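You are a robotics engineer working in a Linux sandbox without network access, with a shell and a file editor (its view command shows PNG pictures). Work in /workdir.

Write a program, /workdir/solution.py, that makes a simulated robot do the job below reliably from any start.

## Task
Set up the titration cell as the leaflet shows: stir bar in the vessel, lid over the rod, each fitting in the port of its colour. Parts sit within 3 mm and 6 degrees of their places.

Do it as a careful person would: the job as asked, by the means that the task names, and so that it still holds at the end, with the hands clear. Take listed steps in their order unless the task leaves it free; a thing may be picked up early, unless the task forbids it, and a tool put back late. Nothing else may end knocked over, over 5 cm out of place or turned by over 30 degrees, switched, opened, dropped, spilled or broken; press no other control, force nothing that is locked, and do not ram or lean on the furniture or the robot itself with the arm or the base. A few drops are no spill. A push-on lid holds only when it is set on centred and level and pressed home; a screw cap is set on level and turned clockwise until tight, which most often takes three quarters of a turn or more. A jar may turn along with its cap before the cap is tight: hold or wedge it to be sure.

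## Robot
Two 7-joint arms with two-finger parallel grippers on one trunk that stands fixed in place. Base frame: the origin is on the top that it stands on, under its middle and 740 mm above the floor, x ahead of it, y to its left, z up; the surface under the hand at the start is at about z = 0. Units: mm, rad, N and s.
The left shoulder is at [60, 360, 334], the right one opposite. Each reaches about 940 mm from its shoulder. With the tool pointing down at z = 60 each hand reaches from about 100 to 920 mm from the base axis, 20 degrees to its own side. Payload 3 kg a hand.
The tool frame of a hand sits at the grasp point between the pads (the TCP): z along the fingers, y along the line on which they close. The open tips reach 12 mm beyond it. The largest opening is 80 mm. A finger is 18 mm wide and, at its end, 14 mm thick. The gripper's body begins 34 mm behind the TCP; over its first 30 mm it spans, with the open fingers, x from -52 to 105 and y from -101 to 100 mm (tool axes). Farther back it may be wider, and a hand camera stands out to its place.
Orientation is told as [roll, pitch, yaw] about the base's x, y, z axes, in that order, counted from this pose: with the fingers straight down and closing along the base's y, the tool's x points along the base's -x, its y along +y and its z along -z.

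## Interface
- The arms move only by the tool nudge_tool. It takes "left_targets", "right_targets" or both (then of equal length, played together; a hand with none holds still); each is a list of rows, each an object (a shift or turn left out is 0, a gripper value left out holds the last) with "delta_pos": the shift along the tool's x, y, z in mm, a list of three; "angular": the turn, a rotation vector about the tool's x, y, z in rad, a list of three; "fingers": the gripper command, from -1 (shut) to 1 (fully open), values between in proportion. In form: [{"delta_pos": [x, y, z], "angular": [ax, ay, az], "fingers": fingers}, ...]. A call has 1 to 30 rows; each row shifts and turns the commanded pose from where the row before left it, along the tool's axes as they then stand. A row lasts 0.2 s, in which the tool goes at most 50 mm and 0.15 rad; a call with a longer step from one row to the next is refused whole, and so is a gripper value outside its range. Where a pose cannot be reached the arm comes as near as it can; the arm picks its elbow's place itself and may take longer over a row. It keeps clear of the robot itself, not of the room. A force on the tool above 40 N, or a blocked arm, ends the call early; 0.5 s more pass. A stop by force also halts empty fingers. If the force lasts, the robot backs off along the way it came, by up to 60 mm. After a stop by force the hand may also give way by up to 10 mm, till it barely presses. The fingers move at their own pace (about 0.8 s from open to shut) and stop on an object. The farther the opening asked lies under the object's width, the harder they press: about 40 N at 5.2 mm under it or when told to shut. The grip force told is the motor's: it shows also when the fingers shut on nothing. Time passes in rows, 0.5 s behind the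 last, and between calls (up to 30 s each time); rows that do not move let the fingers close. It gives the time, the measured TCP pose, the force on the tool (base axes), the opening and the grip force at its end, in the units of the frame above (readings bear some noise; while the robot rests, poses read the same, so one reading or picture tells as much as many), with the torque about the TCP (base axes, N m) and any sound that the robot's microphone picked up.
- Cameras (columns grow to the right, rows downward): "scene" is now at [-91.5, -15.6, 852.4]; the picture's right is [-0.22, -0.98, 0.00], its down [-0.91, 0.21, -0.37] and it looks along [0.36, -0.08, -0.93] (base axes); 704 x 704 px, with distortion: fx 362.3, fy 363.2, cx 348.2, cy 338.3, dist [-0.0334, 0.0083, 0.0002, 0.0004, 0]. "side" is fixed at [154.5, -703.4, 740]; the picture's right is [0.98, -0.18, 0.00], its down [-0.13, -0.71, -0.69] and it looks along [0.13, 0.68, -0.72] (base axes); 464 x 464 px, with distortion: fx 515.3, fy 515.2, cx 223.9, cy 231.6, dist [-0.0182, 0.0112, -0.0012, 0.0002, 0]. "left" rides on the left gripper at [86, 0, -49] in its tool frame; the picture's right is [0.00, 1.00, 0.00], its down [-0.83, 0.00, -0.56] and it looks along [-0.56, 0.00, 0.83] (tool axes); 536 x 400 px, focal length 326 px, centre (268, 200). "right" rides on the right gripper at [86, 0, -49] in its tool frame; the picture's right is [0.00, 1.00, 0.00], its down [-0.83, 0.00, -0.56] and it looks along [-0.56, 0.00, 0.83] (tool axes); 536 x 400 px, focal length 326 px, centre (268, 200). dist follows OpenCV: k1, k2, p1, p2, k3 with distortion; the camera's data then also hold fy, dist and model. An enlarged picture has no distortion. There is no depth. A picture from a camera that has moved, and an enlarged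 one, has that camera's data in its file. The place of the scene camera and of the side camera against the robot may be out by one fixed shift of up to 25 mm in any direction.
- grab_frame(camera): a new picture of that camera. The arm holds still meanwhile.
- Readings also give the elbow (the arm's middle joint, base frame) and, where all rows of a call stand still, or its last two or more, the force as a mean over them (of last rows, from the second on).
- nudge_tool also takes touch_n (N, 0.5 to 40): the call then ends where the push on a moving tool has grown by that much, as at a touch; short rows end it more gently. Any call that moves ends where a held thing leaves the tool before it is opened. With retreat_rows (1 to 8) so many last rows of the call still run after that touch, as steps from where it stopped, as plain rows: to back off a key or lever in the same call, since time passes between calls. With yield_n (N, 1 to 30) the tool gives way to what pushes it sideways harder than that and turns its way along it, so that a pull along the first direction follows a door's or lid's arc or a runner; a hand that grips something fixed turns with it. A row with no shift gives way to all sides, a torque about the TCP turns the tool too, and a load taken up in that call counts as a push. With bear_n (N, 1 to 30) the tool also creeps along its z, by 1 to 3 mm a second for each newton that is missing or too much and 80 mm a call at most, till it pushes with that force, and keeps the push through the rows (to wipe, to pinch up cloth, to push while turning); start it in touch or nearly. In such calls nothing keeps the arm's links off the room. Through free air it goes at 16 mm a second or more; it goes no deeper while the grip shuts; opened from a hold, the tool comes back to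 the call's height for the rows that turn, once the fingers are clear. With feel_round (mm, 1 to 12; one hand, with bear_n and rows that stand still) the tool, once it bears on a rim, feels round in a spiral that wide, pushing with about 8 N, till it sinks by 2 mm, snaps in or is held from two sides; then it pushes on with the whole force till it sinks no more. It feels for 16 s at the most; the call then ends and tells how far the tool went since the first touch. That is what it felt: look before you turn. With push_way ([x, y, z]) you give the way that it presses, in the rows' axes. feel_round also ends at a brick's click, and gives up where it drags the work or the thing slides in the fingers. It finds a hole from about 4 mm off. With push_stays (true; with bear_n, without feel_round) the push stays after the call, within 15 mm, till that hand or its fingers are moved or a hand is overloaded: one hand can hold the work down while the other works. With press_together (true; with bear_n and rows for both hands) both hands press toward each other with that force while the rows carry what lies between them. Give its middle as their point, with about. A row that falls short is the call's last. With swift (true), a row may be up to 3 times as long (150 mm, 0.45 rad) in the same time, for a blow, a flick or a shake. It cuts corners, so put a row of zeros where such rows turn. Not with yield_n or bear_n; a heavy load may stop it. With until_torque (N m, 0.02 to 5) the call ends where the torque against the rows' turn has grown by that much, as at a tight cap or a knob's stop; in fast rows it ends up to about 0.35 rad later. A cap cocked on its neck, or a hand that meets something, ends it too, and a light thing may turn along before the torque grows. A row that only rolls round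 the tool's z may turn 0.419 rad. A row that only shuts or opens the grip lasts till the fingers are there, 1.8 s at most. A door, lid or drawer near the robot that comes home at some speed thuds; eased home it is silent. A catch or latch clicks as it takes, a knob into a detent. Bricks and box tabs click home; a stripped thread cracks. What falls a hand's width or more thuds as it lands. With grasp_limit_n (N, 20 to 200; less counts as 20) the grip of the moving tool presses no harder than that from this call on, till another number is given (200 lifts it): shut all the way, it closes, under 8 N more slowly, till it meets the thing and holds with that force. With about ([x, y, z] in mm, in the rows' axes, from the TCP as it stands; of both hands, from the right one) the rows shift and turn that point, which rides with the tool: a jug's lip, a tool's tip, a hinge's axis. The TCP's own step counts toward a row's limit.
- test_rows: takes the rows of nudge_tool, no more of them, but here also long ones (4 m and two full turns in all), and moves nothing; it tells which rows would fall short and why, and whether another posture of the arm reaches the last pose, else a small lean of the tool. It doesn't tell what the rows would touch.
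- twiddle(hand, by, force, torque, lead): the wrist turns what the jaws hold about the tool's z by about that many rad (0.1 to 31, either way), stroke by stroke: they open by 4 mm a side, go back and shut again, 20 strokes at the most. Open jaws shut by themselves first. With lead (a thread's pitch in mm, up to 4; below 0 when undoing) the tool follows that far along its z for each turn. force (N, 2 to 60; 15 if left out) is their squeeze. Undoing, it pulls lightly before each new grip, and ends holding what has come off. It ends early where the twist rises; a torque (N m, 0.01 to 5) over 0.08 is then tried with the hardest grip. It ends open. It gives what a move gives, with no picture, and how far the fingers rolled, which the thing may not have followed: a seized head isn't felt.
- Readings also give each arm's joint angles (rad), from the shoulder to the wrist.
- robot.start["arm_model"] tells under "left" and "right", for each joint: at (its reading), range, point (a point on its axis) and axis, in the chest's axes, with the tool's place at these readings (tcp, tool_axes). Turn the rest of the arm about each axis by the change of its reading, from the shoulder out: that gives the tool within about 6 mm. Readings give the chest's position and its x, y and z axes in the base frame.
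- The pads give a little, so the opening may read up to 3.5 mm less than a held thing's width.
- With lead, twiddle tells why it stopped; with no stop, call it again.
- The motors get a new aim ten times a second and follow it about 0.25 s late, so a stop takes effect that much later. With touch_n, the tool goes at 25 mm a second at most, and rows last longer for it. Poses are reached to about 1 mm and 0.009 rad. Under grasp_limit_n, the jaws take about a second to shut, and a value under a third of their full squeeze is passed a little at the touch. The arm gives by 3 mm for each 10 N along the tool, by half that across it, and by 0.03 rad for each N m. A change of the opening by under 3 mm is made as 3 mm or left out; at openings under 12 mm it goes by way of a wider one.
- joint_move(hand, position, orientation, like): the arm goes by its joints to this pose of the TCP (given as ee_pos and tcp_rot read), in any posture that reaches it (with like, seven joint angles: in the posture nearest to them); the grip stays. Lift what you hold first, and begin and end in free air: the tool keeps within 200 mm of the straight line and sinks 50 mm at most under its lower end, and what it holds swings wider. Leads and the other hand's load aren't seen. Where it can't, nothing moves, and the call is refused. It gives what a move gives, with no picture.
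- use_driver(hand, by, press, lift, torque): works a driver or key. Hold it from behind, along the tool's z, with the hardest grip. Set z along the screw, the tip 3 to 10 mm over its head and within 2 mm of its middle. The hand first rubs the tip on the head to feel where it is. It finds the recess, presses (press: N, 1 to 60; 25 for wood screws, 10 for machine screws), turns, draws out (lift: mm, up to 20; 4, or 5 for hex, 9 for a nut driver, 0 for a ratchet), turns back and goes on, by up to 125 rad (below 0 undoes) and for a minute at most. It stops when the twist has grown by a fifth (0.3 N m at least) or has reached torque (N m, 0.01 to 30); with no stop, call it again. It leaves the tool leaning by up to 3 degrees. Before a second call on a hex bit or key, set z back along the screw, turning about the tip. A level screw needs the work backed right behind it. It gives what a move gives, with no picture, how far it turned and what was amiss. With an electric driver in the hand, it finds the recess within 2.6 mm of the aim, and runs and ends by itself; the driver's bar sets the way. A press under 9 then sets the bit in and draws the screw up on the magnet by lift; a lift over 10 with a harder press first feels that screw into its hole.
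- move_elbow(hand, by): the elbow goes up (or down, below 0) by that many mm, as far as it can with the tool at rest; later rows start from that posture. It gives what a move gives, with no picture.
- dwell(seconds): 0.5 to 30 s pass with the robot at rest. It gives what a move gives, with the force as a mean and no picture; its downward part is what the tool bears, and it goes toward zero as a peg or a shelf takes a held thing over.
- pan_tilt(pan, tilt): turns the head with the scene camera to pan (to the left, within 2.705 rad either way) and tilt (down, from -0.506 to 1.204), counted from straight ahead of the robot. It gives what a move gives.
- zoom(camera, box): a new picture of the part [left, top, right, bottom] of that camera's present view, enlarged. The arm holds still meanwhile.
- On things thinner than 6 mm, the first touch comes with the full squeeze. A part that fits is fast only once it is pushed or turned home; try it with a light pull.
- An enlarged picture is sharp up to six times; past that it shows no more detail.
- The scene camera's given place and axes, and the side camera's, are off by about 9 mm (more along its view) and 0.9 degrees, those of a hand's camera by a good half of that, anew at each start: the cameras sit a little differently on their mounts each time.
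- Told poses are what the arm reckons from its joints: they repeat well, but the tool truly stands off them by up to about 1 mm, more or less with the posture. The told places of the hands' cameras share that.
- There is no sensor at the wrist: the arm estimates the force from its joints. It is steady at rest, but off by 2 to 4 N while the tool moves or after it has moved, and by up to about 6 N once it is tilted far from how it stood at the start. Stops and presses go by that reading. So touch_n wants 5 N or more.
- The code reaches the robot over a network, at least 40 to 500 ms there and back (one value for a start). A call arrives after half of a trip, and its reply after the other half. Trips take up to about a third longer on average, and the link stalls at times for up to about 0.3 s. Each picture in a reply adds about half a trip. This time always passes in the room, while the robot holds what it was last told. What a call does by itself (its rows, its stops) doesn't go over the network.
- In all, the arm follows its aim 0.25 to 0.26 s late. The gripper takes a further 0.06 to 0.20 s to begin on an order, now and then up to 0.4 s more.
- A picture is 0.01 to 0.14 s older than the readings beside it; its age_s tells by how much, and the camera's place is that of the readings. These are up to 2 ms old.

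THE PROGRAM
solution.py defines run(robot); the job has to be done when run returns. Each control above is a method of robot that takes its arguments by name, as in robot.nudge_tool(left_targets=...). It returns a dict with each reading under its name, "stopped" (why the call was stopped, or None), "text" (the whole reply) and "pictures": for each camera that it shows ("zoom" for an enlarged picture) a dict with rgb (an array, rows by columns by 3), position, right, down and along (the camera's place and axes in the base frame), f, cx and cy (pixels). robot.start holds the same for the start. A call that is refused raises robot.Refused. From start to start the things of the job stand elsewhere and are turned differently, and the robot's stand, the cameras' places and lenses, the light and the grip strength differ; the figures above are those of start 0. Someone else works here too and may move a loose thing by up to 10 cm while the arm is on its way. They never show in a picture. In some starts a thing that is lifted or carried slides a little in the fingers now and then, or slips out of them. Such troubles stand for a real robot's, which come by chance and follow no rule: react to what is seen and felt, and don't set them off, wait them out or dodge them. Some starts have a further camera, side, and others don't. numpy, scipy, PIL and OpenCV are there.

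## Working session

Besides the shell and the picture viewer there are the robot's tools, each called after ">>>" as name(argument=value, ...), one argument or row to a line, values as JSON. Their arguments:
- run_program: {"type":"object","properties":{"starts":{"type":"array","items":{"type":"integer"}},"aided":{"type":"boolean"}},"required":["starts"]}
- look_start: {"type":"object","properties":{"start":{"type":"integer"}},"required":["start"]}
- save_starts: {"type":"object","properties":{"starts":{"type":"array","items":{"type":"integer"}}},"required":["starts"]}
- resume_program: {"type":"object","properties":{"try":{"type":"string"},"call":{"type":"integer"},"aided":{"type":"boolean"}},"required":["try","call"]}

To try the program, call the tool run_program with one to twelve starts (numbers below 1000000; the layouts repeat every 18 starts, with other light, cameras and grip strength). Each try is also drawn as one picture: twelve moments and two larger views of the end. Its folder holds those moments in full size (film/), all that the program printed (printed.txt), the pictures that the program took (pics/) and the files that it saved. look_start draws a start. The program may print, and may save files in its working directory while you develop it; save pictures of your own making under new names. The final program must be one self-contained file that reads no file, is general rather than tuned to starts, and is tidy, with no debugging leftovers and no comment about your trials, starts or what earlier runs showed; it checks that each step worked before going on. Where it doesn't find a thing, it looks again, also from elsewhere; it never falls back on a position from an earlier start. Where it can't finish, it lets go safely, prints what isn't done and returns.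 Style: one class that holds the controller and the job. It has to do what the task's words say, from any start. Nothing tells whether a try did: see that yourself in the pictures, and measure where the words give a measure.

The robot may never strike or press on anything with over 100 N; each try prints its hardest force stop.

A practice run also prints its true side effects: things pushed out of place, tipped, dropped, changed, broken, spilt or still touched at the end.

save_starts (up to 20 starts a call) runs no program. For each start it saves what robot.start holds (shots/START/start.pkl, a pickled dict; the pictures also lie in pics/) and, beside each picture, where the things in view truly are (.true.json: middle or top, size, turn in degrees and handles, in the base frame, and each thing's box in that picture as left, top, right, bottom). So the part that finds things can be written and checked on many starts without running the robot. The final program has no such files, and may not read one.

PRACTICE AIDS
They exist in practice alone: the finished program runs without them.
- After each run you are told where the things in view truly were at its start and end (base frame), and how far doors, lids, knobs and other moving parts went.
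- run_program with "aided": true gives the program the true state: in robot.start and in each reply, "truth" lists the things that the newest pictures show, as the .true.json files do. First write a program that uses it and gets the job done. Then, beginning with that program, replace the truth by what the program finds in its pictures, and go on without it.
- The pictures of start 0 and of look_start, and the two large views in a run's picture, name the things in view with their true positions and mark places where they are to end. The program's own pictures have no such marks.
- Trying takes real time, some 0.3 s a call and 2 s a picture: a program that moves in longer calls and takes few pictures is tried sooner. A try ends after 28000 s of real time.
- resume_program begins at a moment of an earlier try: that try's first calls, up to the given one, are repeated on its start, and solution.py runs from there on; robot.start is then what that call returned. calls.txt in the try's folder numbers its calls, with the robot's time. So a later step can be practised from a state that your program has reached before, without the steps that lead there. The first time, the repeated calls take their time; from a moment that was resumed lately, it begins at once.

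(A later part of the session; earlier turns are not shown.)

```bash
cd /workdir; cat src/c_plan.py src/d_see.py
```

```text
    # ---------------------------------------------------------------- choosing grasps

    @staticmethod
    def turned(pose, count=24):
        return [Pose(pose.p, pose.R @ rz(2 * np.pi * i / count)) for i in range(count)]

    def grasps(self, name, tilt):
        """Tool poses in the part's frame, leaning by `tilt` about the line on which the fingers close."""
        tips = upright(0, 0, PARTS[name].tips + 9 * abs(np.sin(tilt)) + 4 * np.cos(tilt))
        R = ry(tilt) @ DOWN
        return [chain(pose, Pose(-8 * R[:, 2], R)) for pose in self.turned(tips, 4 if name == "stir bar" else 24)]

    @staticmethod
    def by_its_ends(name, grasp):
        return name == "stir bar" and abs(grasp.R[0, 1]) > 0.7

    def opening(self, name, grasp, slack=0):
        """The width of the part between the fingers, plus some slack."""
        return min(80, (29 if self.by_its_ends(name, grasp) else PARTS[name].width) + slack)

    def goals(self, name, grasp):
        """The poses in which the part may be let go. The fingers cannot follow the stir bar down into the vessel."""
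        if name == "stir bar":
            return self.turned(raised(self.seat(name), 81 if self.by_its_ends(name, grasp) else 68), 2)
        return self.turned(self.seat(name), 1 if name == "lid" else 24)

    def ways_down(self, hand, name, grasp, goals, known):
        """Approaches that set the part, held by this grasp, at one of the goals; the best first."""
        tips = self.tip_balls(self.opening(name, grasp, 8))
        skip = {name, "lid", "holder"} | ({"vessel"} if name == "stir bar" else set())
        ways = []
        for goal in goals:
            pose = chain(goal, grasp)
            key = (hand, *np.round(np.r_[pose.p, 50 * pose.R[:, 0]] + 0.123))
            if key not in known:
                known[key] = self.approach(hand, pose, tips, skip, PARTS[name].depth + 25)
            ways.append(known[key])
        return sorted(filter(None, ways), key=lambda way: way.cost)

    def way_to_take(self, hand, name, pose, grasp):
        tips = self.tip_balls(self.opening(name, grasp, PARTS[name].slack))
        skip = {name, "holder"} if name in FITTINGS else {name}
        way = self.approach(hand, chain(pose, grasp), tips, skip, max(60, PARTS[name].depth + 25))
        return way and way._replace(cost=way.cost + 4 * self.by_its_ends(name, grasp))

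    def direct_plan(self, name, pose, tilts):
        """The cheapest plan that both takes the part from the pose and seats it, or None."""
        plans, known = [], {}
        for tilt in tilts:
            if plans and min(plan.cost for plan in plans) < 7 + 12 * abs(tilt):
                break
            for hand, grasp in itertools.product(HANDS, self.grasps(name, tilt)):
                take = self.way_to_take(hand, name, pose, grasp)
                down = take and self.ways_down(hand, name, grasp, self.goals(name, grasp), known)
                if down:
                    effort = 0.15 * np.abs(take.above - self.joints(hand)).sum()
                    plans.append(Plan(take.cost + down[0].cost + effort + 12 * abs(tilt), take, grasp))
        return min(plans, key=lambda plan: plan.cost, default=None)

    def free_spots(self, height):
        """Empty places on the table, the handiest first."""
        spots = np.array([(x, y, 5.0, 0) for x in range(160, 500, 40) for y in range(-160, 660, 40)])[:, None]
        others = [Solid(other, (0, 0), 20, 50) for other in self.at.values()]
        room = np.minimum.reduce([self.gap_to_solids(spots, self.solids() + others), self.gap_to_walls(spots) - 30,
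                                  self.gap_to_solids(spots, TRUNK) - 110])
        merit = np.minimum(room, 90) - 0.1 * np.linalg.norm(spots[:, 0, :3] - self.at["stand"].p, axis=1)
        chosen = []
        for i in np.argsort(-merit):
            spot = upright(*spots[i, 0, :2], height)
            if room[i] > 45 and all(apart(spot, other) > 70 for other in chosen) and self.is_bare(spot):
                chosen.append(spot)
        return chosen[:8]

    def relay_plan(self, name, pose):
        """A plan that only brings the part to a free spot from which it can go on to its seat, or None."""
        takes = []
        for tilt in TILTS:
            if takes and min(take.cost for take in takes) < 3 + 4 * abs(tilt):
                break
            skews = (0, 0.3, -0.3) if name == "stir bar" and not tilt else (0,)
            for hand, grasp, skew in itertools.product(HANDS, self.grasps(name, tilt), skews):
                if not (skew and self.by_its_ends(name, grasp)):
                    way = self.way_to_take(hand, name, chain(pose, upright(0, 0, 0, skew)), grasp)
                    takes += [Plan(way.cost + 4 * abs(tilt) + 4 * abs(skew), way, grasp)] if way else []
        for take in sorted(takes, key=lambda take: take.cost)[:3]:
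            for spot in self.free_spots(pose.p[2]):
                for down in self.ways_down(take.way.hand, name, take.grasp, self.turned(spot), {})[:12:3]:
                    rest = chain(down.pose, inverse(take.grasp))
                    onward = self.direct_plan(name, rest, TILTS[:1])
                    if onward and onward.cost < 14:
                        return take._replace(cost=take.cost + 8 + onward.cost, spot=rest)
        return None

    def plan(self, name):
        pose = self.whereabouts(name)
        plans = [self.direct_plan(name, pose, TILTS[:1] if name == "stir bar" else TILTS[:5])]
        if name not in FITTINGS and (plans[0] is None or plans[0].cost > 13):
            plans.append(self.relay_plan(name, pose))
        if not any(plans):
            raise Setback(f"no arm can take the {name}")
        return min(filter(None, plans), key=lambda plan: plan.cost)

    def viewpoints(self, hands, point, distance, tilts=(0.0,)):
        """Approaches from which a hand's camera looks at the point, the best first."""
        ways = []
        for hand, tilt, yaw in itertools.product(hands, tilts, np.arange(12) * np.pi / 6):
            R = rz(yaw) @ ry(tilt) @ DOWN
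            lens = point - distance * R @ SIGHT
            ray = np.c_[np.linspace(point + 0.15 * (lens - point), lens, 12), np.full(12, 25)][None]
            if self.gap_to_solids(ray, TRUNK + self.solids(SHAPES))[0] < 0:
                continue
            way = self.approach(hand, Pose(lens - R @ LENS, R), self.tip_balls(80))
            if way and way.cost < 5 and self.gap_to_balls(
                    ray, np.concatenate(self.arm_balls(hand, way.q)[0][:3], 1))[0] > 0:
                ways.append(way)
        return sorted(ways, key=lambda way: way.cost + 0.3 * np.abs(way.q - self.joints(way.hand)).sum())

    # ---------------------------------------------------------------- seeing

    def look(self, hand, box=None):
        reply = self.robot.zoom(camera=hand, box=box) if box else self.robot.grab_frame(camera=hand)
        picture = reply["pictures"]["zoom" if box else hand]
        axes = np.array([picture["right"], picture["down"], picture["along"]]).T
        lens = Pose(np.array(picture["position"], float), Rotation.from_matrix(axes).as_matrix())
        return View(hand, np.float32(picture["rgb"]) + 10, lens, picture["f"],
                    np.array([picture["cx"], picture["cy"]]) - 0.5, self.measured(hand),
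                    self.reading[hand + "_opening"])

    def eye(self, view):
        return nudged(Pose(view.lens.p + self.offset[view.hand], view.lens.R), self.mount[view.hand])

    def pixels(self, view, points):
        eye = self.eye(view)
        local = (points - eye.p) @ eye.R
        return local[..., :2] / np.maximum(local[..., 2:], 5) * view.f + view.centre

    def shows(self, view, point):
        column, row = self.pixels(view, point) - view.centre
        return abs(column) < 230 and -170 < row < 90

    def members(self, name):
        """The things by whose looks this one is found, with their poses in its frame."""
        if name == "holder":
            return {name: upright(0, 0), **{other: upright(PARTS[other].slot, 0, 98) for other in FITTINGS
                                            if self.in_holder(other)}}
        if name == "stand" and "lid" in self.done:
            return {other: PARTS[other].seat for other in self.done[2:]}
        if name == "stand" and "vessel" in self.done:
            return {name: upright(0, 0), "vessel": PARTS["vessel"].seat}
        return {name: upright(0, 0)}

    def in_holder(self, name):
        return (name in FITTINGS and name not in self.done and name not in self.loose
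                and not any(load and load.name == name for load in self.load.values()))

    def surroundings(self, view, skip):
        """Models and poses of what may hide a thing or lie behind it."""
        fingers = [piece for side in (-1, 1) for piece in
                   drum("unknown", -14, 13, 0, (0, side * (view.opening / 2 + 8)), (10, 8))
                   + drum("unknown", -50, -14, 5, (0, side * (view.opening / 2 + 20)), (10, 16))]
        things = [(fingers, view.tool)]
        poses = {name: self.whereabouts(name) for name in MODELS}
        load = self.load[view.hand]
        if load:
            poses[load.name] = chain(view.tool, load.pose)
        if poses["vessel"] and list(skip) != ["vessel"]:
            things.append((GLASS, poses["vessel"]))
        return things + [(MODELS[name], pose) for name, pose in poses.items() if pose and name not in skip]

    def render(self, view, things):
        """Paints the slices from the bottom up, at twice the picture's size. Returns the picture of their numbers
        and for each number: the thing, the colour and the rings."""
        pieces = [(-1, 0, np.zeros((2, len(ROUND), 3)), 0)]
        for owner, (model, pose) in enumerate(things):
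            pieces += [(owner, piece.colour, pose.p + piece.rings @ pose.R.T, piece.bore) for piece in model]
        owners, colours, rings, bores = map(np.array, zip(*pieces))
        order = np.r_[0, 1 + np.argsort(rings[1:, ..., 2].mean(2).max(1).round(2), kind="stable")]
        image, eye = np.zeros(2 * np.array(view.rgb.shape[:2]), np.uint16), self.eye(view)
        order = order[(order == 0) | ((rings[order] - eye.p) @ eye.R[:, 2] > 5).all((1, 2))]
        for number, flat in enumerate(np.float32(32 * self.pixels(view, rings[order[1:]]) + 8), 1):
            shapes = [cv2.convexHull(flat.reshape(-1, 2))]
            if bores[order[number]]:
                hole = flat + np.float32(1 - bores[order[number]]) * (flat.mean(1, keepdims=True) - flat)
                area, through = cv2.intersectConvexConvex(*map(cv2.convexHull, hole))
                shapes += [through] if area > 0 else []
            cv2.fillPoly(image, [np.int32(np.round(shape)) for shape in shapes], number, shift=4)
        return image, owners[order], colours[order], rings[order]

    def outline(self, view, subject, others):
        """Points on the subject's visible colour borders: pixel, outward normal, depth, colour inside and outside."""
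        image, owners, colours, rings = self.render(view, subject + others)
        shown = np.uint8(np.where((owners < len(subject)) & (colours != UNKNOWN), colours, 0))
        painted, found = shown[image], [np.zeros((0, 6))]
        for colour in np.unique(shown[shown > 0]):
            for contour in cv2.findContours(np.uint8(painted == colour), cv2.RETR_LIST, cv2.CHAIN_APPROX_NONE)[0]:
                line = contour[:, 0].astype(float)
                at, way = (gaussian_filter1d(line, 2, 0, order, mode="wrap")[::5] for order in (0, 1))
                found.append(np.c_[at, way[:, ::-1] * [-1, 1] / (np.hypot(*way.T)[:, None] + 1e-9), line[::5]])
        found = np.concatenate(found)
        found = found[((found[:, :2] > 8) & (found[:, :2] < np.array(image.shape[::-1]) - 9)).all(1)]
        inner, outer = (image[tuple(np.int32(np.round(points.T[::-1])))]
                        for points in (found[:, 4:], found[:, :2] + 2.5 * found[:, 2:4]))
        keep = (inner > outer) & (colours[inner] != colours[outer]) & (colours[outer] != UNKNOWN)
        at, normal, inner, outer = found[keep, :2] / 2 - 0.25, found[keep, 2:4], inner[keep], outer[keep]
        eye = self.eye(view)
        depths = (rings - eye.p) @ eye.R[:, 2]
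        slope = np.c_[(at - view.centre) / view.f, np.ones(len(at))] @ eye.R[2]
        depth = np.clip((rings[..., 2].mean((1, 2))[inner] - eye.p[2]) / np.minimum(slope, -1e-3),
                        depths.min((1, 2))[inner], depths.max((1, 2))[inner])
        return at, normal, np.maximum(depth, 5), colours[inner], colours[outer]

    @staticmethod
    def edges(view, at, normal, contrast, reach):
        """How far along each normal the picture has an edge of that contrast; not a number where it has none."""
        steps = np.arange(-reach - 3, reach + 3.1, 0.5)
        grid = np.float32(at[:, None] + steps[:, None] * normal[:, None])
        profile = cv2.remap(view.rgb, grid, None, cv2.INTER_LINEAR, borderMode=cv2.BORDER_REPLICATE)
        contrast = contrast / (contrast ** 2).sum(1, keepdims=True)
        slope = gaussian_filter1d((profile / profile.mean(1, keepdims=True) @ TONE * contrast[:, None]).sum(-1), 2, 1, 1)
        peaks = np.where((slope >= np.roll(slope, 1, 1)) & (slope > np.roll(slope, -1, 1)), slope, 0)
        best = np.argmax((peaks * np.exp(-0.5 * (steps / reach) ** 2))[:, 5:-5], 1) + 5
        before, top, after = (slope[np.arange(len(best)), best + k] for k in (-1, 0, 1))
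        offset = steps[best] + 0.25 * (before - after) / np.minimum(before - 2 * top + after, -1e-6)
        return np.where(peaks[np.arange(len(best)), best] > 0.035, offset, np.nan)

    def fit(self, views, members, pose, slack, reaches=(8, 5, 3, 3), pivot=None, mount_slack=(0,) * 6):
        """Moves the model until its outline lies on the edges in the views. The slacks tell how far the pose may
        stray, along and about the pivot's axes, and how far the camera may on its mount. Tells the share of the
        outline that is then seen, all colours counting alike."""
        hand, pivot = views[0].hand, pivot or upright(*pose.p)
        held, mount = chain(inverse(pivot), pose), self.mount[hand]
        spread, change = np.r_[slack, mount_slack], np.zeros(12)
        others = [self.surroundings(view, members) for view in views]
        for reach in reaches:
            frame = nudged(pivot, change[:6])
            subject = [(MODELS[name], chain(chain(frame, held), place)) for name, place in members.items()]
            rows = [np.zeros((0, 15))]
            for view, things in zip(views, others):
                at, normal, depth, inner, outer = self.outline(view, subject, things)
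                if len(at):
                    eye, ray = self.eye(view), (at - view.centre) / view.f
                    points = eye.p + np.c_[ray * depth[:, None], depth] @ eye.R.T
                    pull = np.c_[normal, -(normal * ray).sum(1)] @ eye.R.T * (view.f / depth[:, None])
                    rows.append(np.c_[pull @ pivot.R, np.cross(points - frame.p, pull) @ pivot.R,
                                      -pull @ eye.R, -np.cross(points - eye.p, pull) @ eye.R,
                                      self.edges(view, at, normal, TONES[outer] - TONES[inner], reach), inner,
                                      np.maximum(1.2, 0.7 * view.f / depth)])
            rows = np.concatenate(rows)
            seen = np.isfinite(rows[:, 12])
            J, offsets, step = rows[seen, :12], rows[seen, 12], np.zeros(12)
            for scale in reach * np.array([2, 1, 0.5, 0.3, 0.25, 0.25]):
                weights = min(0.5, 25 * len(views) / max(len(J), 1)) / (1 + ((offsets - J @ step) / scale) ** 2)
                A = (J * spread).T * weights
                step = spread * np.linalg.solve(A @ (J * spread) + np.eye(12), A @ (offsets + J @ change)) - change
            change = change + step
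            self.mount[hand] = mount + change[6:]
        hits = np.abs(rows[:, 12] - rows[:, :12] @ step) < rows[:, 14]
        counts = np.bincount(rows[:, 13].astype(int), minlength=UNKNOWN)
        shares = np.bincount(rows[:, 13].astype(int), hits, UNKNOWN) / np.maximum(counts, 1)
        weights = np.minimum(counts, 30)
        return Match(shares @ weights / max(weights.sum(), 18), chain(nudged(pivot, change[:6]), held))

    @staticmethod
    def likeness(view):
        """For each colour, a picture of how well the pixels match it."""
        tones = np.log(cv2.GaussianBlur(view.rgb, (0, 0), 0.7)) @ np.float32(TONE)
        coarse = cv2.blur(tones, (9, 9))[::4, ::4].reshape(-1, 3)
        tones -= np.median(coarse[np.abs(coarse[:, 0] - np.percentile(coarse[:, 0], 92)) < 0.1], 0)
        plain = np.linalg.norm(TONES[:, None, :2] - TONES[:3, :2], axis=2).min(1)
        return [np.clip(1 - np.linalg.norm((tones - tone) * [1, 1, 0.5], axis=2) / max(width, 0.3), 0, 1)
                for tone, width in zip(TONES[:UNKNOWN], plain)]

    def from_above(self, view, image, z, corner, cell, size, outside=0.0):
        """The image as it falls on a grid of `size` cells on the level z: rows run along x, columns along y."""
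        eye = self.eye(view)
        camera = np.array([[view.f, 0, view.centre[0]], [0, view.f, view.centre[1]], [0, 0, 1]])
        grid = np.array([[0, cell, 0], [cell, 0, 0], [*corner, z] - eye.p]).T
        return cv2.warpPerspective(np.float32(image), camera @ eye.R.T @ grid, size[::-1],
                                   flags=cv2.INTER_LINEAR | cv2.WARP_INVERSE_MAP, borderValue=outside)

    def candidates(self, name, view, rest):
        """The most likely places of a thing that lies like `rest`, anywhere on the table in the view."""
        cell, yaws = {"leaflet": (6, 180), "vessel": (2, 1), "stir bar": (2, 24)}.get(name, (3, 72))
        members = self.members(name)
        leaflets = [([piece._replace(colour=UNKNOWN) for piece in MODELS["leaflet"]], pose)
                    for pose in self.leaflets if name != "leaflet"]
        image, _, colours, _ = self.render(view, self.surroundings(view, members) + leaflets)
        hidden = colours[image[::2, ::2]] == UNKNOWN
        likeness = [np.where(hidden, 0.2, image) for image in self.likeness(view)]
        loops = []
        for member, place in members.items():
            for piece in PROBES[member]:
                ring = piece.rings[0][np.r_[:len(ROUND), 0]]
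                run = np.r_[0, np.cumsum(np.linalg.norm(np.diff(ring, axis=0), axis=1))]
                ring = np.array([np.interp(np.linspace(0, run[-1], 17)[1:], run, axis) for axis in ring.T]).T
                loops.append((piece.colour, rest.p[2] * UP + (place.p + ring @ place.R.T) @ rest.R.T))
        border = int(max(np.hypot(*ring.T[:2]).max() for _, ring in loops) / cell) + 2
        corner = np.array([-20, -820.0])
        size = tuple(np.int32((self.walls + 150 * (name == "leaflet") - corner) / cell))
        maps = [self.from_above(view, likeness[colour], ring[:, 2].mean(), corner - border * cell, cell,
                                (size[0] + 2 * border, size[1] + 2 * border), 0.2) for colour, ring in loops]
        best, best_yaw = np.zeros(size, np.float32), np.zeros(size)
        for yaw in np.arange(yaws) * 2 * np.pi / yaws:
            score = np.ones(size, np.float32)
            for grid, (_, ring) in zip(maps, loops):
                cells = np.int32(np.round(ring @ rz(yaw)[:2].T / cell)) + border
                score *= 0.03 + sum(grid[i:i + size[0], j:j + size[1]] for i, j in cells) / len(cells)
            best_yaw[score > best] = yaw
            best = np.maximum(best, score)
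        found = []
        for _ in range(4):
            i, j = np.unravel_index(np.argmax(best), size)
            place = upright(*(corner + cell * np.array([i, j])), rest.p[2], best_yaw[i, j])
            found.append(Match(best[i, j] ** (1 / len(loops)), Pose(place.p, place.R @ rest.R)))
            cv2.circle(best, (int(j), int(i)), border // 2, 0, -1)
        return found

    def matches(self, name, views):
        """The places on the table where these views show the thing, the surest first."""
        rest, found = resting(name), []
        for view in views:
            for likelihood, guess in self.candidates(name, view, rest):
                support, pose = self.fit([view], self.members(name), guess, (10, 10, 3, 0.01, 0.01, 0.2), (10, 6, 3, 3))
                if support > PROOF[name]:
                    found.append(Match(support + 0.3 * likelihood, upright(*pose.p[:2], rest.p[2], yaw_of(pose))))
        return [match.pose for match in sorted(found, key=lambda match: -match.support)]

    def note(self, name, pose, height=None):
        """Records a thing's place. Of the turns that look alike, it keeps the one nearest to the last."""
        last = self.at.get(name, pose)
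        count = 360 if name == "vessel" or name in FITTINGS else 1 + (name == "stir bar")
        alike = self.turned(upright(*pose.p[:2], height or resting(name).p[2], yaw_of(pose)), count)
        self.at[name] = min(alike, key=lambda pose: np.linalg.norm(pose.R - last.R))

    def stands_at(self, name, pose, view):
        return self.fit([view], {name: upright(0, 0)}, pose, (1.5, 1.5, 0.3, 0.01, 0.01, 0), (5, 3, 3)).support > 0.42

    def sight(self, name, view):
        """Finds a thing in the view, at its last place or elsewhere. Tells whether it did."""
        if name in FITTINGS and name not in self.loose:
            return self.sight("holder", view) and self.stands_at(name, self.slot(name), view)
        if name in self.at:
            slacks = [(1, 1, 0.3, 0.002, 0.002, 0.015)] * (name == "stand") + [(3, 3, 0.5, 0.002, 0.002, 0.05)]
            match = max((self.fit([view], self.members(name), self.at[name], slack, (12, 8, 5, 3, 3))
                         for slack in slacks), key=lambda match: match.support - 0.03 * apart(match.pose, self.at[name]))
            if match.support > 0.48:
                self.note(name, match.pose, self.at[name].p[2])
                return True
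        for pose in self.matches(name, [view])[:1] if name in PROOF else []:
            self.note(name, self.fit([view], self.members(name), pose, (3, 3, 0.5, 0.002, 0.002, 0.05)).pose)
            return True
        return False

    def table_map(self, view, corner, cell, size, outside=0.0):
        return self.from_above(view, self.likeness(view)[0], 0, corner, cell, size, outside) > 0.35

    def map_room(self, views):
        """Finds the walls where the table ends, and the leaflets that stand on it."""
        table = np.any([self.table_map(view, (0, -1200), 4, (300, 600)) for view in views], 0)
        points = 4.0 * np.argwhere(cv2.morphologyEx(np.uint8(table), cv2.MORPH_OPEN, np.ones((7, 7)))) - [0, 1200]
        if len(points):
            self.walls = points.max(0) - [10, 0]
        leaflets = []
        for pose in self.matches("leaflet", views):
            beneath = (np.abs((points - pose.p[:2]) @ pose.R[:2, :2]) < [80, 170]).all(1)
            if beneath.sum() < 300 and all(apart(pose, other) > 200 for other in leaflets):
                leaflets.append(pose)
        self.leaflets = leaflets or self.leaflets

    def is_bare(self, spot):
        """Whether a view from above showed nothing but table around the spot."""
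        return any(self.table_map(view, spot.p[:2] - 56, 4, (29, 29)).mean() > 0.97 for view in self.overviews)

    def check_load(self, hand, view):
        """Looks how the held part sits between the fingers."""
        name, held = self.load[hand]
        members, pose = {name: upright(0, 0)}, chain(view.tool, held)
        best = self.fit([view], members, pose, (0.7, 0.7, 0.7, 0.005, 0.005, 0.01), (6, 3, 3), view.tool)
        bar = best.support + 0.2
        if bar > 0.95 or name == "stir bar":
            return
        for sunk, tilt in itertools.product((0, 6), (0, 0.12, -0.12, 0.26, -0.26)):
            pivot = nudged(raised(view.tool, -sunk), np.array([0, 0, 0, 0, tilt, 0]))
            match = self.fit([view], members, chain(pivot, held), (1, 0.7, 3, 0.005, 0.06, 0.03), (12, 8, 5, 3), pivot)
            if match.support > max(bar, best.support, 0.6):
                best = match
        balls = np.array(PARTS[name].balls)[:, :3]
        if np.linalg.norm(balls @ (best.pose.R - pose.R).T + best.pose.p - pose.p, axis=1).max() > 3.5:
            self.load[hand] = Load(name, chain(inverse(view.tool), best.pose))
```

```bash
cd /workdir; cat src/e_job.py; cat dev/tw.py dev/watch.py dev/log.py dev/poke.py
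```

```text
    # ---------------------------------------------------------------- finding things

    def look_at(self, point, distance, tilts=(0.0, 0.25)):
        """A view of the point by an empty hand, or None if none gets there."""
        for way in self.viewpoints([hand for hand in HANDS if not self.load[hand]], point, distance, tilts)[:3]:
            with contextlib.suppress(Setback):
                self.reach(way.hand, way.q)
                return self.look(way.hand)
        return None

    def sweep(self, near):
        """Yields views of the table from above, beginning near a point; then once more from other places."""
        for start, distance, tilts in ((170, 480, (0.5, 0.25)), (60, 340, (0.25, 0.0))):
            points = [np.array([x, y, 0.0]) for x in np.arange(start, self.walls[0] - 200, 250)
                      for y in np.arange(start - 350, self.walls[1] - 40, 300)]
            for point in sorted(points, key=lambda point: np.linalg.norm(point - near)):
                view = self.look_at(point, distance, tilts)
                if view:
                    yield view

    def search(self, name):
        """Looks for a thing where it was last, then all over the table."""
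        last = self.whereabouts(name)
        near = last.p if last else np.array([250.0, 100, 0])
        views = itertools.chain([self.look_at(near, 330)], self.sweep(near))
        if not any(view and self.sight(name, view) for view in views):
            raise Setback(f"the {name} is nowhere to be seen")

    def take_stock(self, names):
        for name in names:
            for pose in self.matches(name, self.overviews)[:1]:
                self.note(name, pose)

    def survey(self):
        """Maps the room, finds the things of the job and calibrates the hands' cameras on one of them."""
        self.park()
        room = [self.look(hand) for hand in HANDS]
        self.map_room(room)
        self.overviews = list(itertools.islice(self.sweep(np.array([200.0, 0, 0])), 8))
        self.take_stock(THINGS)
        for name in THINGS:
            if name not in self.at:
                self.search(name)
        anchor = next((name for name in ("stand", "holder", "lid") * 2 if self.calibrate(name)), None)
        if not anchor:
            raise Setback("the cameras cannot be calibrated")
        self.map_room(room)
        self.take_stock(name for name in THINGS if name != anchor)

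    def all_round(self, hand, name):
        """Up to five postures from which the camera sees the thing, as unlike each other as can be."""
        centre = raised(self.at[name], SHAPES[name][0].top - 12).p
        near, far = self.viewpoints([hand], centre, 220), self.viewpoints([hand], centre, 300, (0.3,))
        ways = []
        for pool in (near, far, near, far, near):
            if pool:
                best = np.argmax([min((np.linalg.norm(way.pose.R - other.pose.R) for other in ways), default=0)
                                  - 0.15 * way.cost for way in pool])
                ways.append(pool.pop(best))
        return sorted((way.q for way in ways), key=lambda q: q[6])

    def calibrate(self, name):
        """Finds how the cameras sit on their mounts and how the arms differ, from views all round a thing."""
        postures = {hand: self.all_round(hand, name) for hand in HANDS}
        if min(map(len, postures.values())) < 4:
            return False
        places = []
        for hand in HANDS:
            views, mount = [], self.mount[hand]
            for q in postures[hand]:
                with contextlib.suppress(Setback):
                    self.reach(hand, q)
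                    views.append(self.look(hand))
            if len(views) < 3:
                return False
            support, pose = self.fit(views, self.members(name), self.at[name], (10, 10, 0.3, 0.001, 0.001, 0.1),
                                     (24, 16, 10, 6, 3, 2), mount_slack=(6, 6, 8, 0.01, 0.01, 0.01))
            if support < 0.85:
                self.mount[hand] = mount
                self.search(name)
                return False
            self.note(name, pose)
            places.append(self.at[name])
        if apart(*places) < 6:
            self.at[name] = places[0]
            self.offset["right"] = places[0].p - places[1].p
            self.aim["right"] = Pose(self.aim["right"].p + self.offset["right"], self.aim["right"].R)
        return True

    # ---------------------------------------------------------------- handling

    def close_in(self, way, hover, target):
        """Comes down to `hover` above a working pose, which `target` finds anew in a view before and after.
        Returns that pose, or None if it is no longer about where it was planned."""
        try:
            self.reach(way.hand, way.above)
        except Setback:
            self.refused.append((way.hand, way.pose))
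            raise
        pose = way.pose
        for last in (False, True):
            view = self.look(way.hand)
            if last or self.shows(view, way.pose.p):
                pose = target(view)
            if pose is None or apart(pose, way.pose) > 7 or np.linalg.norm(pose.R - way.pose.R) > 0.25:
                self.withdraw(way)
                return None
            if not self.slide(way.hand, raised(pose, hover), 5 if last else 25):
                self.give_up(way, f"the {way.hand} hand cannot come down")
            self.check_grip(way.hand)
        return pose

    def withdraw(self, way):
        """Lifts the tool straight up to the height from which the approach began."""
        height = self.tool_at(way.hand, way.above).p[2] - self.aim[way.hand].p[2]
        if height > 3:
            self.slide(way.hand, raised(self.aim[way.hand], height), 15)
        self.check_grip(way.hand)

    def give_up(self, way, reason):
        self.refused.append((way.hand, way.pose))
        self.withdraw(way)
        raise Setback(reason)

    def take(self, name):
        """Grips the part and lifts it. Returns the hand, and the free spot to bring it to if there is need."""
        _, way, grasp, spot = self.plan(name)
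        hand, wide = way.hand, self.opening(name, grasp, PARTS[name].slack)
        relative = chain(inverse(self.whereabouts(name)), way.pose)
        self.set_fingers(hand, wide)
        seen = []

        def target(view):
            seen.append(self.sight(name, view))
            return chain(self.whereabouts(name), relative) if seen[-1] else None

        pose = self.close_in(way, 60, target)
        if pose is None:
            if not seen[-1]:
                self.refused.append((hand, way.pose))
                self.search(name)
            raise Setback(f"the {name} is not where it was")
        if not self.slide(hand, pose, 5, touch_n=TOUCH):
            self.give_up(way, f"the fingers cannot come down beside the {name}")
        if abs(self.set_fingers(hand, 0) - self.opening(name, grasp)) > 3.5:
            self.set_fingers(hand, wide)
            self.withdraw(way)
            raise Setback(f"the grip on the {name} failed")
        self.load[hand] = Load(name, inverse(grasp))
        self.withdraw(way)
        self.check_load(hand, self.look(hand))
        return hand, spot

    def put(self, hand, goals, base=None):
        """Sets the held part down at the handiest of the goals and lets go. Goals on a `base` follow that thing
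        if it is seen to stand a little differently. Returns the part's pose and a view from just above it."""
        name, part = self.load[hand].name, PARTS[self.load[hand].name]
        grasp = inverse(self.load[hand].pose)
        ways = self.ways_down(hand, name, grasp, goals, {})
        if not ways:
            raise Setback(f"the {hand} arm cannot set the {name} down")
        way, seen = ways[0], []
        relative = chain(inverse(self.at.get(base, upright(0, 0))), chain(way.pose, inverse(grasp)))

        def goal():
            return chain(self.at.get(base, upright(0, 0)), relative)

        def target(view):
            self.check_load(hand, view)
            seen.append(base is None or self.sight(base, view) or base in self.vouched)
            return chain(goal(), inverse(self.load[hand].pose)) if seen[-1] else None

        pose = self.close_in(way, part.depth + 12, target)
        self.vouched.clear()
        if pose is None:
            if not seen[-1]:
                self.search(base)
                self.vouched.add(base)
            raise Setback(f"the place for the {name} is not where it was")
        dropped = name == "stir bar" and base
        for _ in range(3):
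            self.slide(hand, raised(pose, 0 if dropped else -6), 4, touch_n=TOUCH)
            if self.measured(hand).p[2] - pose.p[2] < 5:
                break
        else:
            self.give_up(way, f"the {name} does not go down into its place")
        self.set_fingers(hand, self.opening(name, grasp, 6 if dropped else 9))
        self.load[hand] = None
        self.loose.discard(name)
        self.at[name] = goal()
        self.slide(hand, raised(self.aim[hand], 60), 10)
        view = self.look(hand)
        self.withdraw(way)
        return view

    def set_aside(self, hand):
        """Puts the held part back into the holder or on the table, so that it can be taken afresh."""
        name = self.load[hand].name
        if name in FITTINGS:
            self.put(hand, self.turned(self.slot(name)), "holder")
        else:
            spots = self.free_spots(resting(name).p[2])[:3]
            self.put(hand, [pose for spot in spots for pose in self.turned(spot, 12)])

    def misfit(self, name, view):
        """How far a part that was let go is seen from its seat, in units of what is allowed, or None if unseen."""
        slack = (1, 1, 4, 0.02, 0.02, 0) if name in FITTINGS else (3, 3, 3, 0.03, 0.03, 0.05 * (name == "lid"))
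        support, pose = self.fit([view], {name: upright(0, 0)}, self.seat(name), slack, (12, 8, 5, 3, 3))
        if support < 0.45:
            return None
        error = chain(inverse(self.seat(name)), pose)
        self.at[name] = pose
        return max(np.linalg.norm(error.p * [1, 1, 0.7]) / 3, np.linalg.norm(turn_of(error.R)) / np.radians(6))

    def confirm(self, name, view):
        """Checks a part in its seat, if need be from elsewhere, and takes it off the list if it is seen to be amiss."""
        if name == "stir bar":
            return
        if name != "lid" and view:
            self.sight("stand", view)
        misfit = view and self.misfit(name, view)
        if misfit is None or misfit > 1:
            view = self.look_at(raised(self.seat(name), PARTS[name].top / 2).p, 190)
            misfit = view and self.misfit(name, view)
        if misfit is None or misfit > 1:
            self.done.remove(name)
            if misfit is None:
                self.search(name)
            elif name in FITTINGS:
                self.loose.add(name)
            raise Setback(f"the {name} does not sit in its place")

    def peer(self, hands):
        """An enlarged view straight down into the vessel."""
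        floor, ways = self.seat("stir bar").p, []
        for hand, tilt, yaw in itertools.product(hands, (0.3, 0.15), np.arange(12) * np.pi / 6):
            R = rz(yaw) @ ry(tilt) @ DOWN
            tips = self.tip_balls(self.reading[hand + "_opening"], self.load[hand])
            ways.append(self.approach(hand, Pose(floor + 300 * UP - R @ LENS, R), tips))
        ways = sorted(filter(None, ways), key=lambda way: way.cost + np.abs(way.q - self.joints(way.hand)).sum())
        if not ways:
            raise Setback("no hand can look into the vessel")
        self.reach(ways[0].hand, ways[0].q)
        view = self.look(ways[0].hand)
        self.sight("stand", view)
        middle = self.pixels(view, self.seat("stir bar").p)
        return self.look(view.hand, np.clip(np.r_[middle - 48, middle + 48], 0, [535, 399] * 2).round().tolist())

    def stroke(self, hand, way, start, end):
        """Lowers the held probe into the vessel and moves its tip over the floor between two points. It leans
        so that its plug keeps off the glass."""
        seat, grasp = self.seat("stir bar"), inverse(self.load[hand].pose)
        R = chain(way.pose, self.load[hand].pose).R

        def tool(point, height):
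            offset = seat.R @ [*point, 0]
            leaning = turn(np.cross(offset, UP) / 200) @ R
            tip = Pose(seat.p + offset + (height - 5) * UP, leaning)
            return chain(chain(tip, upright(0, 0, PARTS[POKER].depth)), grasp)

        self.reach(hand, way.above)
        self.slide(hand, tool(0.7 * start, 100))
        self.slide(hand, tool(0.7 * start, 25), 15, touch_n=TOUCH)
        self.slide(hand, tool(start, 14), 5, touch_n=TOUCH)
        self.slide(hand, tool(start, -3), 2, touch_n=6)
        height = max(self.measured(hand).p[2] - tool(start, 0).p[2], -2) + 2
        self.slide(hand, tool(start, height), 2)
        self.slide(hand, tool(end, height), 1.5, touch_n=TOUCH)
        back = end + 2 * (start - end) / np.linalg.norm(start - end)
        self.slide(hand, tool(back, height), 2)
        self.slide(hand, tool(back, 20), 5)
        self.slide(hand, tool(0.7 * back, 100), 15)
        self.withdraw(way)
        return height

    def install(self, name, afresh):
        """One attempt to bring a part to its seat."""
        hand = next((hand for hand in HANDS if self.load[hand]), None)
        if hand and (afresh or self.load[hand].name != name):
            self.refused.clear()
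            self.set_aside(hand)
            hand = None
        while not hand:
            hand, spot = self.take(name)
            if spot:
                self.put(hand, [spot])
                return
        view = self.put(hand, self.goals(name, inverse(self.load[hand].pose)), "stand")
        self.done.append(name)
        self.refused.clear()
        self.confirm(name, view)

    def park(self):
        for hand in HANDS:
            self.travel(hand, PARKED)

    def run(self):
        try:
            self.survey()
            for name in PARTS:
                for attempt in range(10):
                    try:
                        self.install(name, attempt % 3 == 0)
                    except Setback as setback:
                        print(f"{name}: {setback}")
                    if name in self.done:
                        break
                else:
                    break
        except Setback as setback:
            print(setback)
        for hand in HANDS:
            for _ in range(3):
                with contextlib.suppress(Setback):
                    if self.load[hand]:
                        self.set_aside(hand)
        with contextlib.suppress(Setback):
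            self.park()
        missing = [name for name in PARTS if name not in self.done]
        print("Not in place: " + ", ".join(missing) if missing else "The cell is set up.")
# truth helpers
TN={'cell stand':'stand','titration vessel':'vessel','long stir bar':'stir bar','cell lid':'lid','electrode sleeve':'sleeve','port stopper':'stopper','glass electrode':'electrode','fitting holder':'holder'}
def tname(t): return TN.get(t['name'],t['name'])
def tpose(t):
    n=tname(t); yaw=np.radians(t['yaw']); c=np.array(t['centre'],float); f=t['foot_top_z'][0]
    if n=='stand': c=c+rz(yaw)@[0,-12.5,0]
    if n=='lid': c=c+rz(yaw)@[0,-15,0]
    if n=='leaflet': yaw+=np.pi/2
    if n=='stir bar': f=f+5
    if n in FITTINGS: f=f+PARTS[n].depth
    return upright(c[0],c[1],f,yaw)
KEEP={0:(418,-525),1:(418,-225),2:(418,-525),3:(418,-425),4:(418,-125),5:(418,-525),6:(418,-425),7:(368,-475),8:(418,-425),9:(418,-125),10:(418,-425),11:(418,-425),12:(418,-325),13:(418,-475),14:(418,-325),15:(418,-225),16:(368,-475),17:(418,-425)}
LEAF={0:(580,-74,-87),1:(613,223,-88),2:(599,-128,-91),3:(618,78,-92),4:(619,394,-91),5:(622,-50,-90),6:(582,-35,-95),7:(565,-38,-92),8:(593,116,-84),9:(622,350,-90),10:(620,94,-90),11:(606,3,-86),12:(615,149,-90),13:(603,83,-89),14:(622,150,-90),15:(622,250,-90),16:(518,-104,-96),17:(596,51,-88)}
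def room_of(s):
    k=KEEP[s%18]; l=LEAF[s%18]
    return np.array([k[0]+312.,k[1]+1075.]),[upright(l[0],l[1],0,np.radians(l[2]+90)),upright(k[0]+204,k[1]-165)]

class DEV(TitrationCell):
    def tr(s, name):
        T = [t for t in (s.robot.truth or []) if tname(t) == name]
        return T[0] if T else None
    def calibrate(s, name):
        r = super().calibrate(name); print('calib', name, r, s.offset['right'][:2]); return r
    def check_load(s, hand, view):
        old = s.load[hand]; super().check_load(hand, view)
        if s.load[hand] is not old:
            d = chain(s.load[hand].pose, inverse(old.pose)); print('slid', old.name, d.p.round(1), np.degrees(turn_of(d.R)).round(), 't', s.robot.t)
    def misfit(s, name, view):
        r = super().misfit(name, view)
        if r is None or r > .8: print('misfit', name, r and round(r, 2), 't', s.robot.t)
        return r
    def search(s, name):
        print('search', name, 't', s.robot.t); return super().search(name)

import pickle, time, traceback, copy
np.set_printoptions(precision=2, suppress=True, linewidth=200)
class Tap:
    """dev: logs every call"""
    def __init__(s, robot):
        s.r = robot; s.start = robot.start; s.Refused = robot.Refused; s.log = []; s.cell = None; s.truth = robot.start.get('truth'); s.t = 0
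    def __getattr__(s, n):
        f = getattr(s.r, n)
        def g(**k):
            import sys
            fr = sys._getframe(1); st = []
            while fr and len(st) < 8: st.append(fr.f_code.co_name); fr = fr.f_back
            e = dict(call=n, args=k, stack=st, cpu=time.process_time()); s.log.append(e)
            try: r = f(**k)
            except s.Refused as x: e['refused'] = str(x); print('REFUSED', n, str(x)[:200]); raise
            e['reply'] = {a: b for a, b in r.items() if a != 'pictures'}
            s.t = r.get('t', s.t); e['t'] = s.t
            if r.get('truth') is not None: s.truth = r['truth']
            if r.get('pictures'):
                p = dict(next(iter(r['pictures'].values()))); p['png'] = cv2.imencode('.png', p.pop('rgb'))[1]; e['pic'] = p
                c = s.cell
                e['state'] = plain({a: b for a, b in vars(c).items() if a in ('aim','load','mount','walls','leaflets','at','offset','vouched','refused','loose','done','current','origin')})
                e['state']['reading'] = {a: b for a, b in c.reading.items() if a not in ('pictures', 'arm_model')}
            return r
        return g
def plain(x):
    if isinstance(x, tuple) and hasattr(x, '_fields'): return ('NT', type(x).__name__, [plain(v) for v in x])
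    if isinstance(x, dict): return {k: plain(v) for k, v in x.items()}
    if isinstance(x, (list, tuple)): return [plain(v) for v in x]
    return copy.deepcopy(x)
def run(robot):
    tap = Tap(robot); cell = tap.cell = DEV(tap)
    try: cell.run()
    except Exception: traceback.print_exc(); print(traceback.format_exc()[-1500:])
    pickle.dump(tap.log, open('log.pkl', 'wb'))
    print('t', tap.t, 'calls', len(tap.log), 'pics', sum('pic' in e for e in tap.log), 'cpu %.0f' % time.process_time())

class DEV(DEV):
    def bar(s):
        b, st = s.tr('stir bar'), s.tr('stand')
        e = chain(inverse(tpose(st)), tpose(b)); return e.p[:2], (yaw_of(e) + np.pi/2) % np.pi - np.pi/2, b['tilt']
    def run(s):
        s.survey()
        for name in ('vessel', 'stir bar'):
            for k in range(8):
                try: s.install(name, False)
                except Setback as e: print(name, e)
                if name in s.done: break
        s.peer(HANDS); print('drop', s.bar())
        hand, _ = s.take(POKER)
        way = s.ways_down(hand, POKER, inverse(s.load[hand].pose), s.turned(raised(s.seat('stir bar'), 76)), {})[0]
        rs = np.random.default_rng(int(abs(s.at['stand'].p[0]) * 100))
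        s.peer([hand]); c, a, tl = s.bar()
        for k in range(14):
            u = np.array([np.cos(a), np.sin(a)]); n = np.array([-u[1], u[0]])
            for _ in range(200):
                kind = rs.choice([-8, 8, 0, 99, -4, 4, 11, -11]); g = rs.choice([-1, 1]); d = rs.uniform(3, 9)
                w = g * (u if kind == 99 else n); p = c - w * (16.5 if kind == 99 else 6) + (0 if kind == 99 else kind * u)
                if np.linalg.norm(p - 3.5 * w) < 29.5 and np.linalg.norm(c + d * w) < 11: break
            h = s.stroke(hand, way, p - 3.5 * w, p + d * w)
            s.peer([hand]); c2, a2, tl = s.bar()
            m = c2 - c; da = np.degrees((a2 - a + np.pi/2) % np.pi - np.pi/2)
            print('s', kind, 'g', g, 'd %.1f h %.1f -> along %.1f side %.1f turn %.0f tilt %d' % (d, h, m @ w, m @ [-w[1], w[0]], da * g, tl)); c, a = c2, a2
        s.set_aside(hand); s.park()
```

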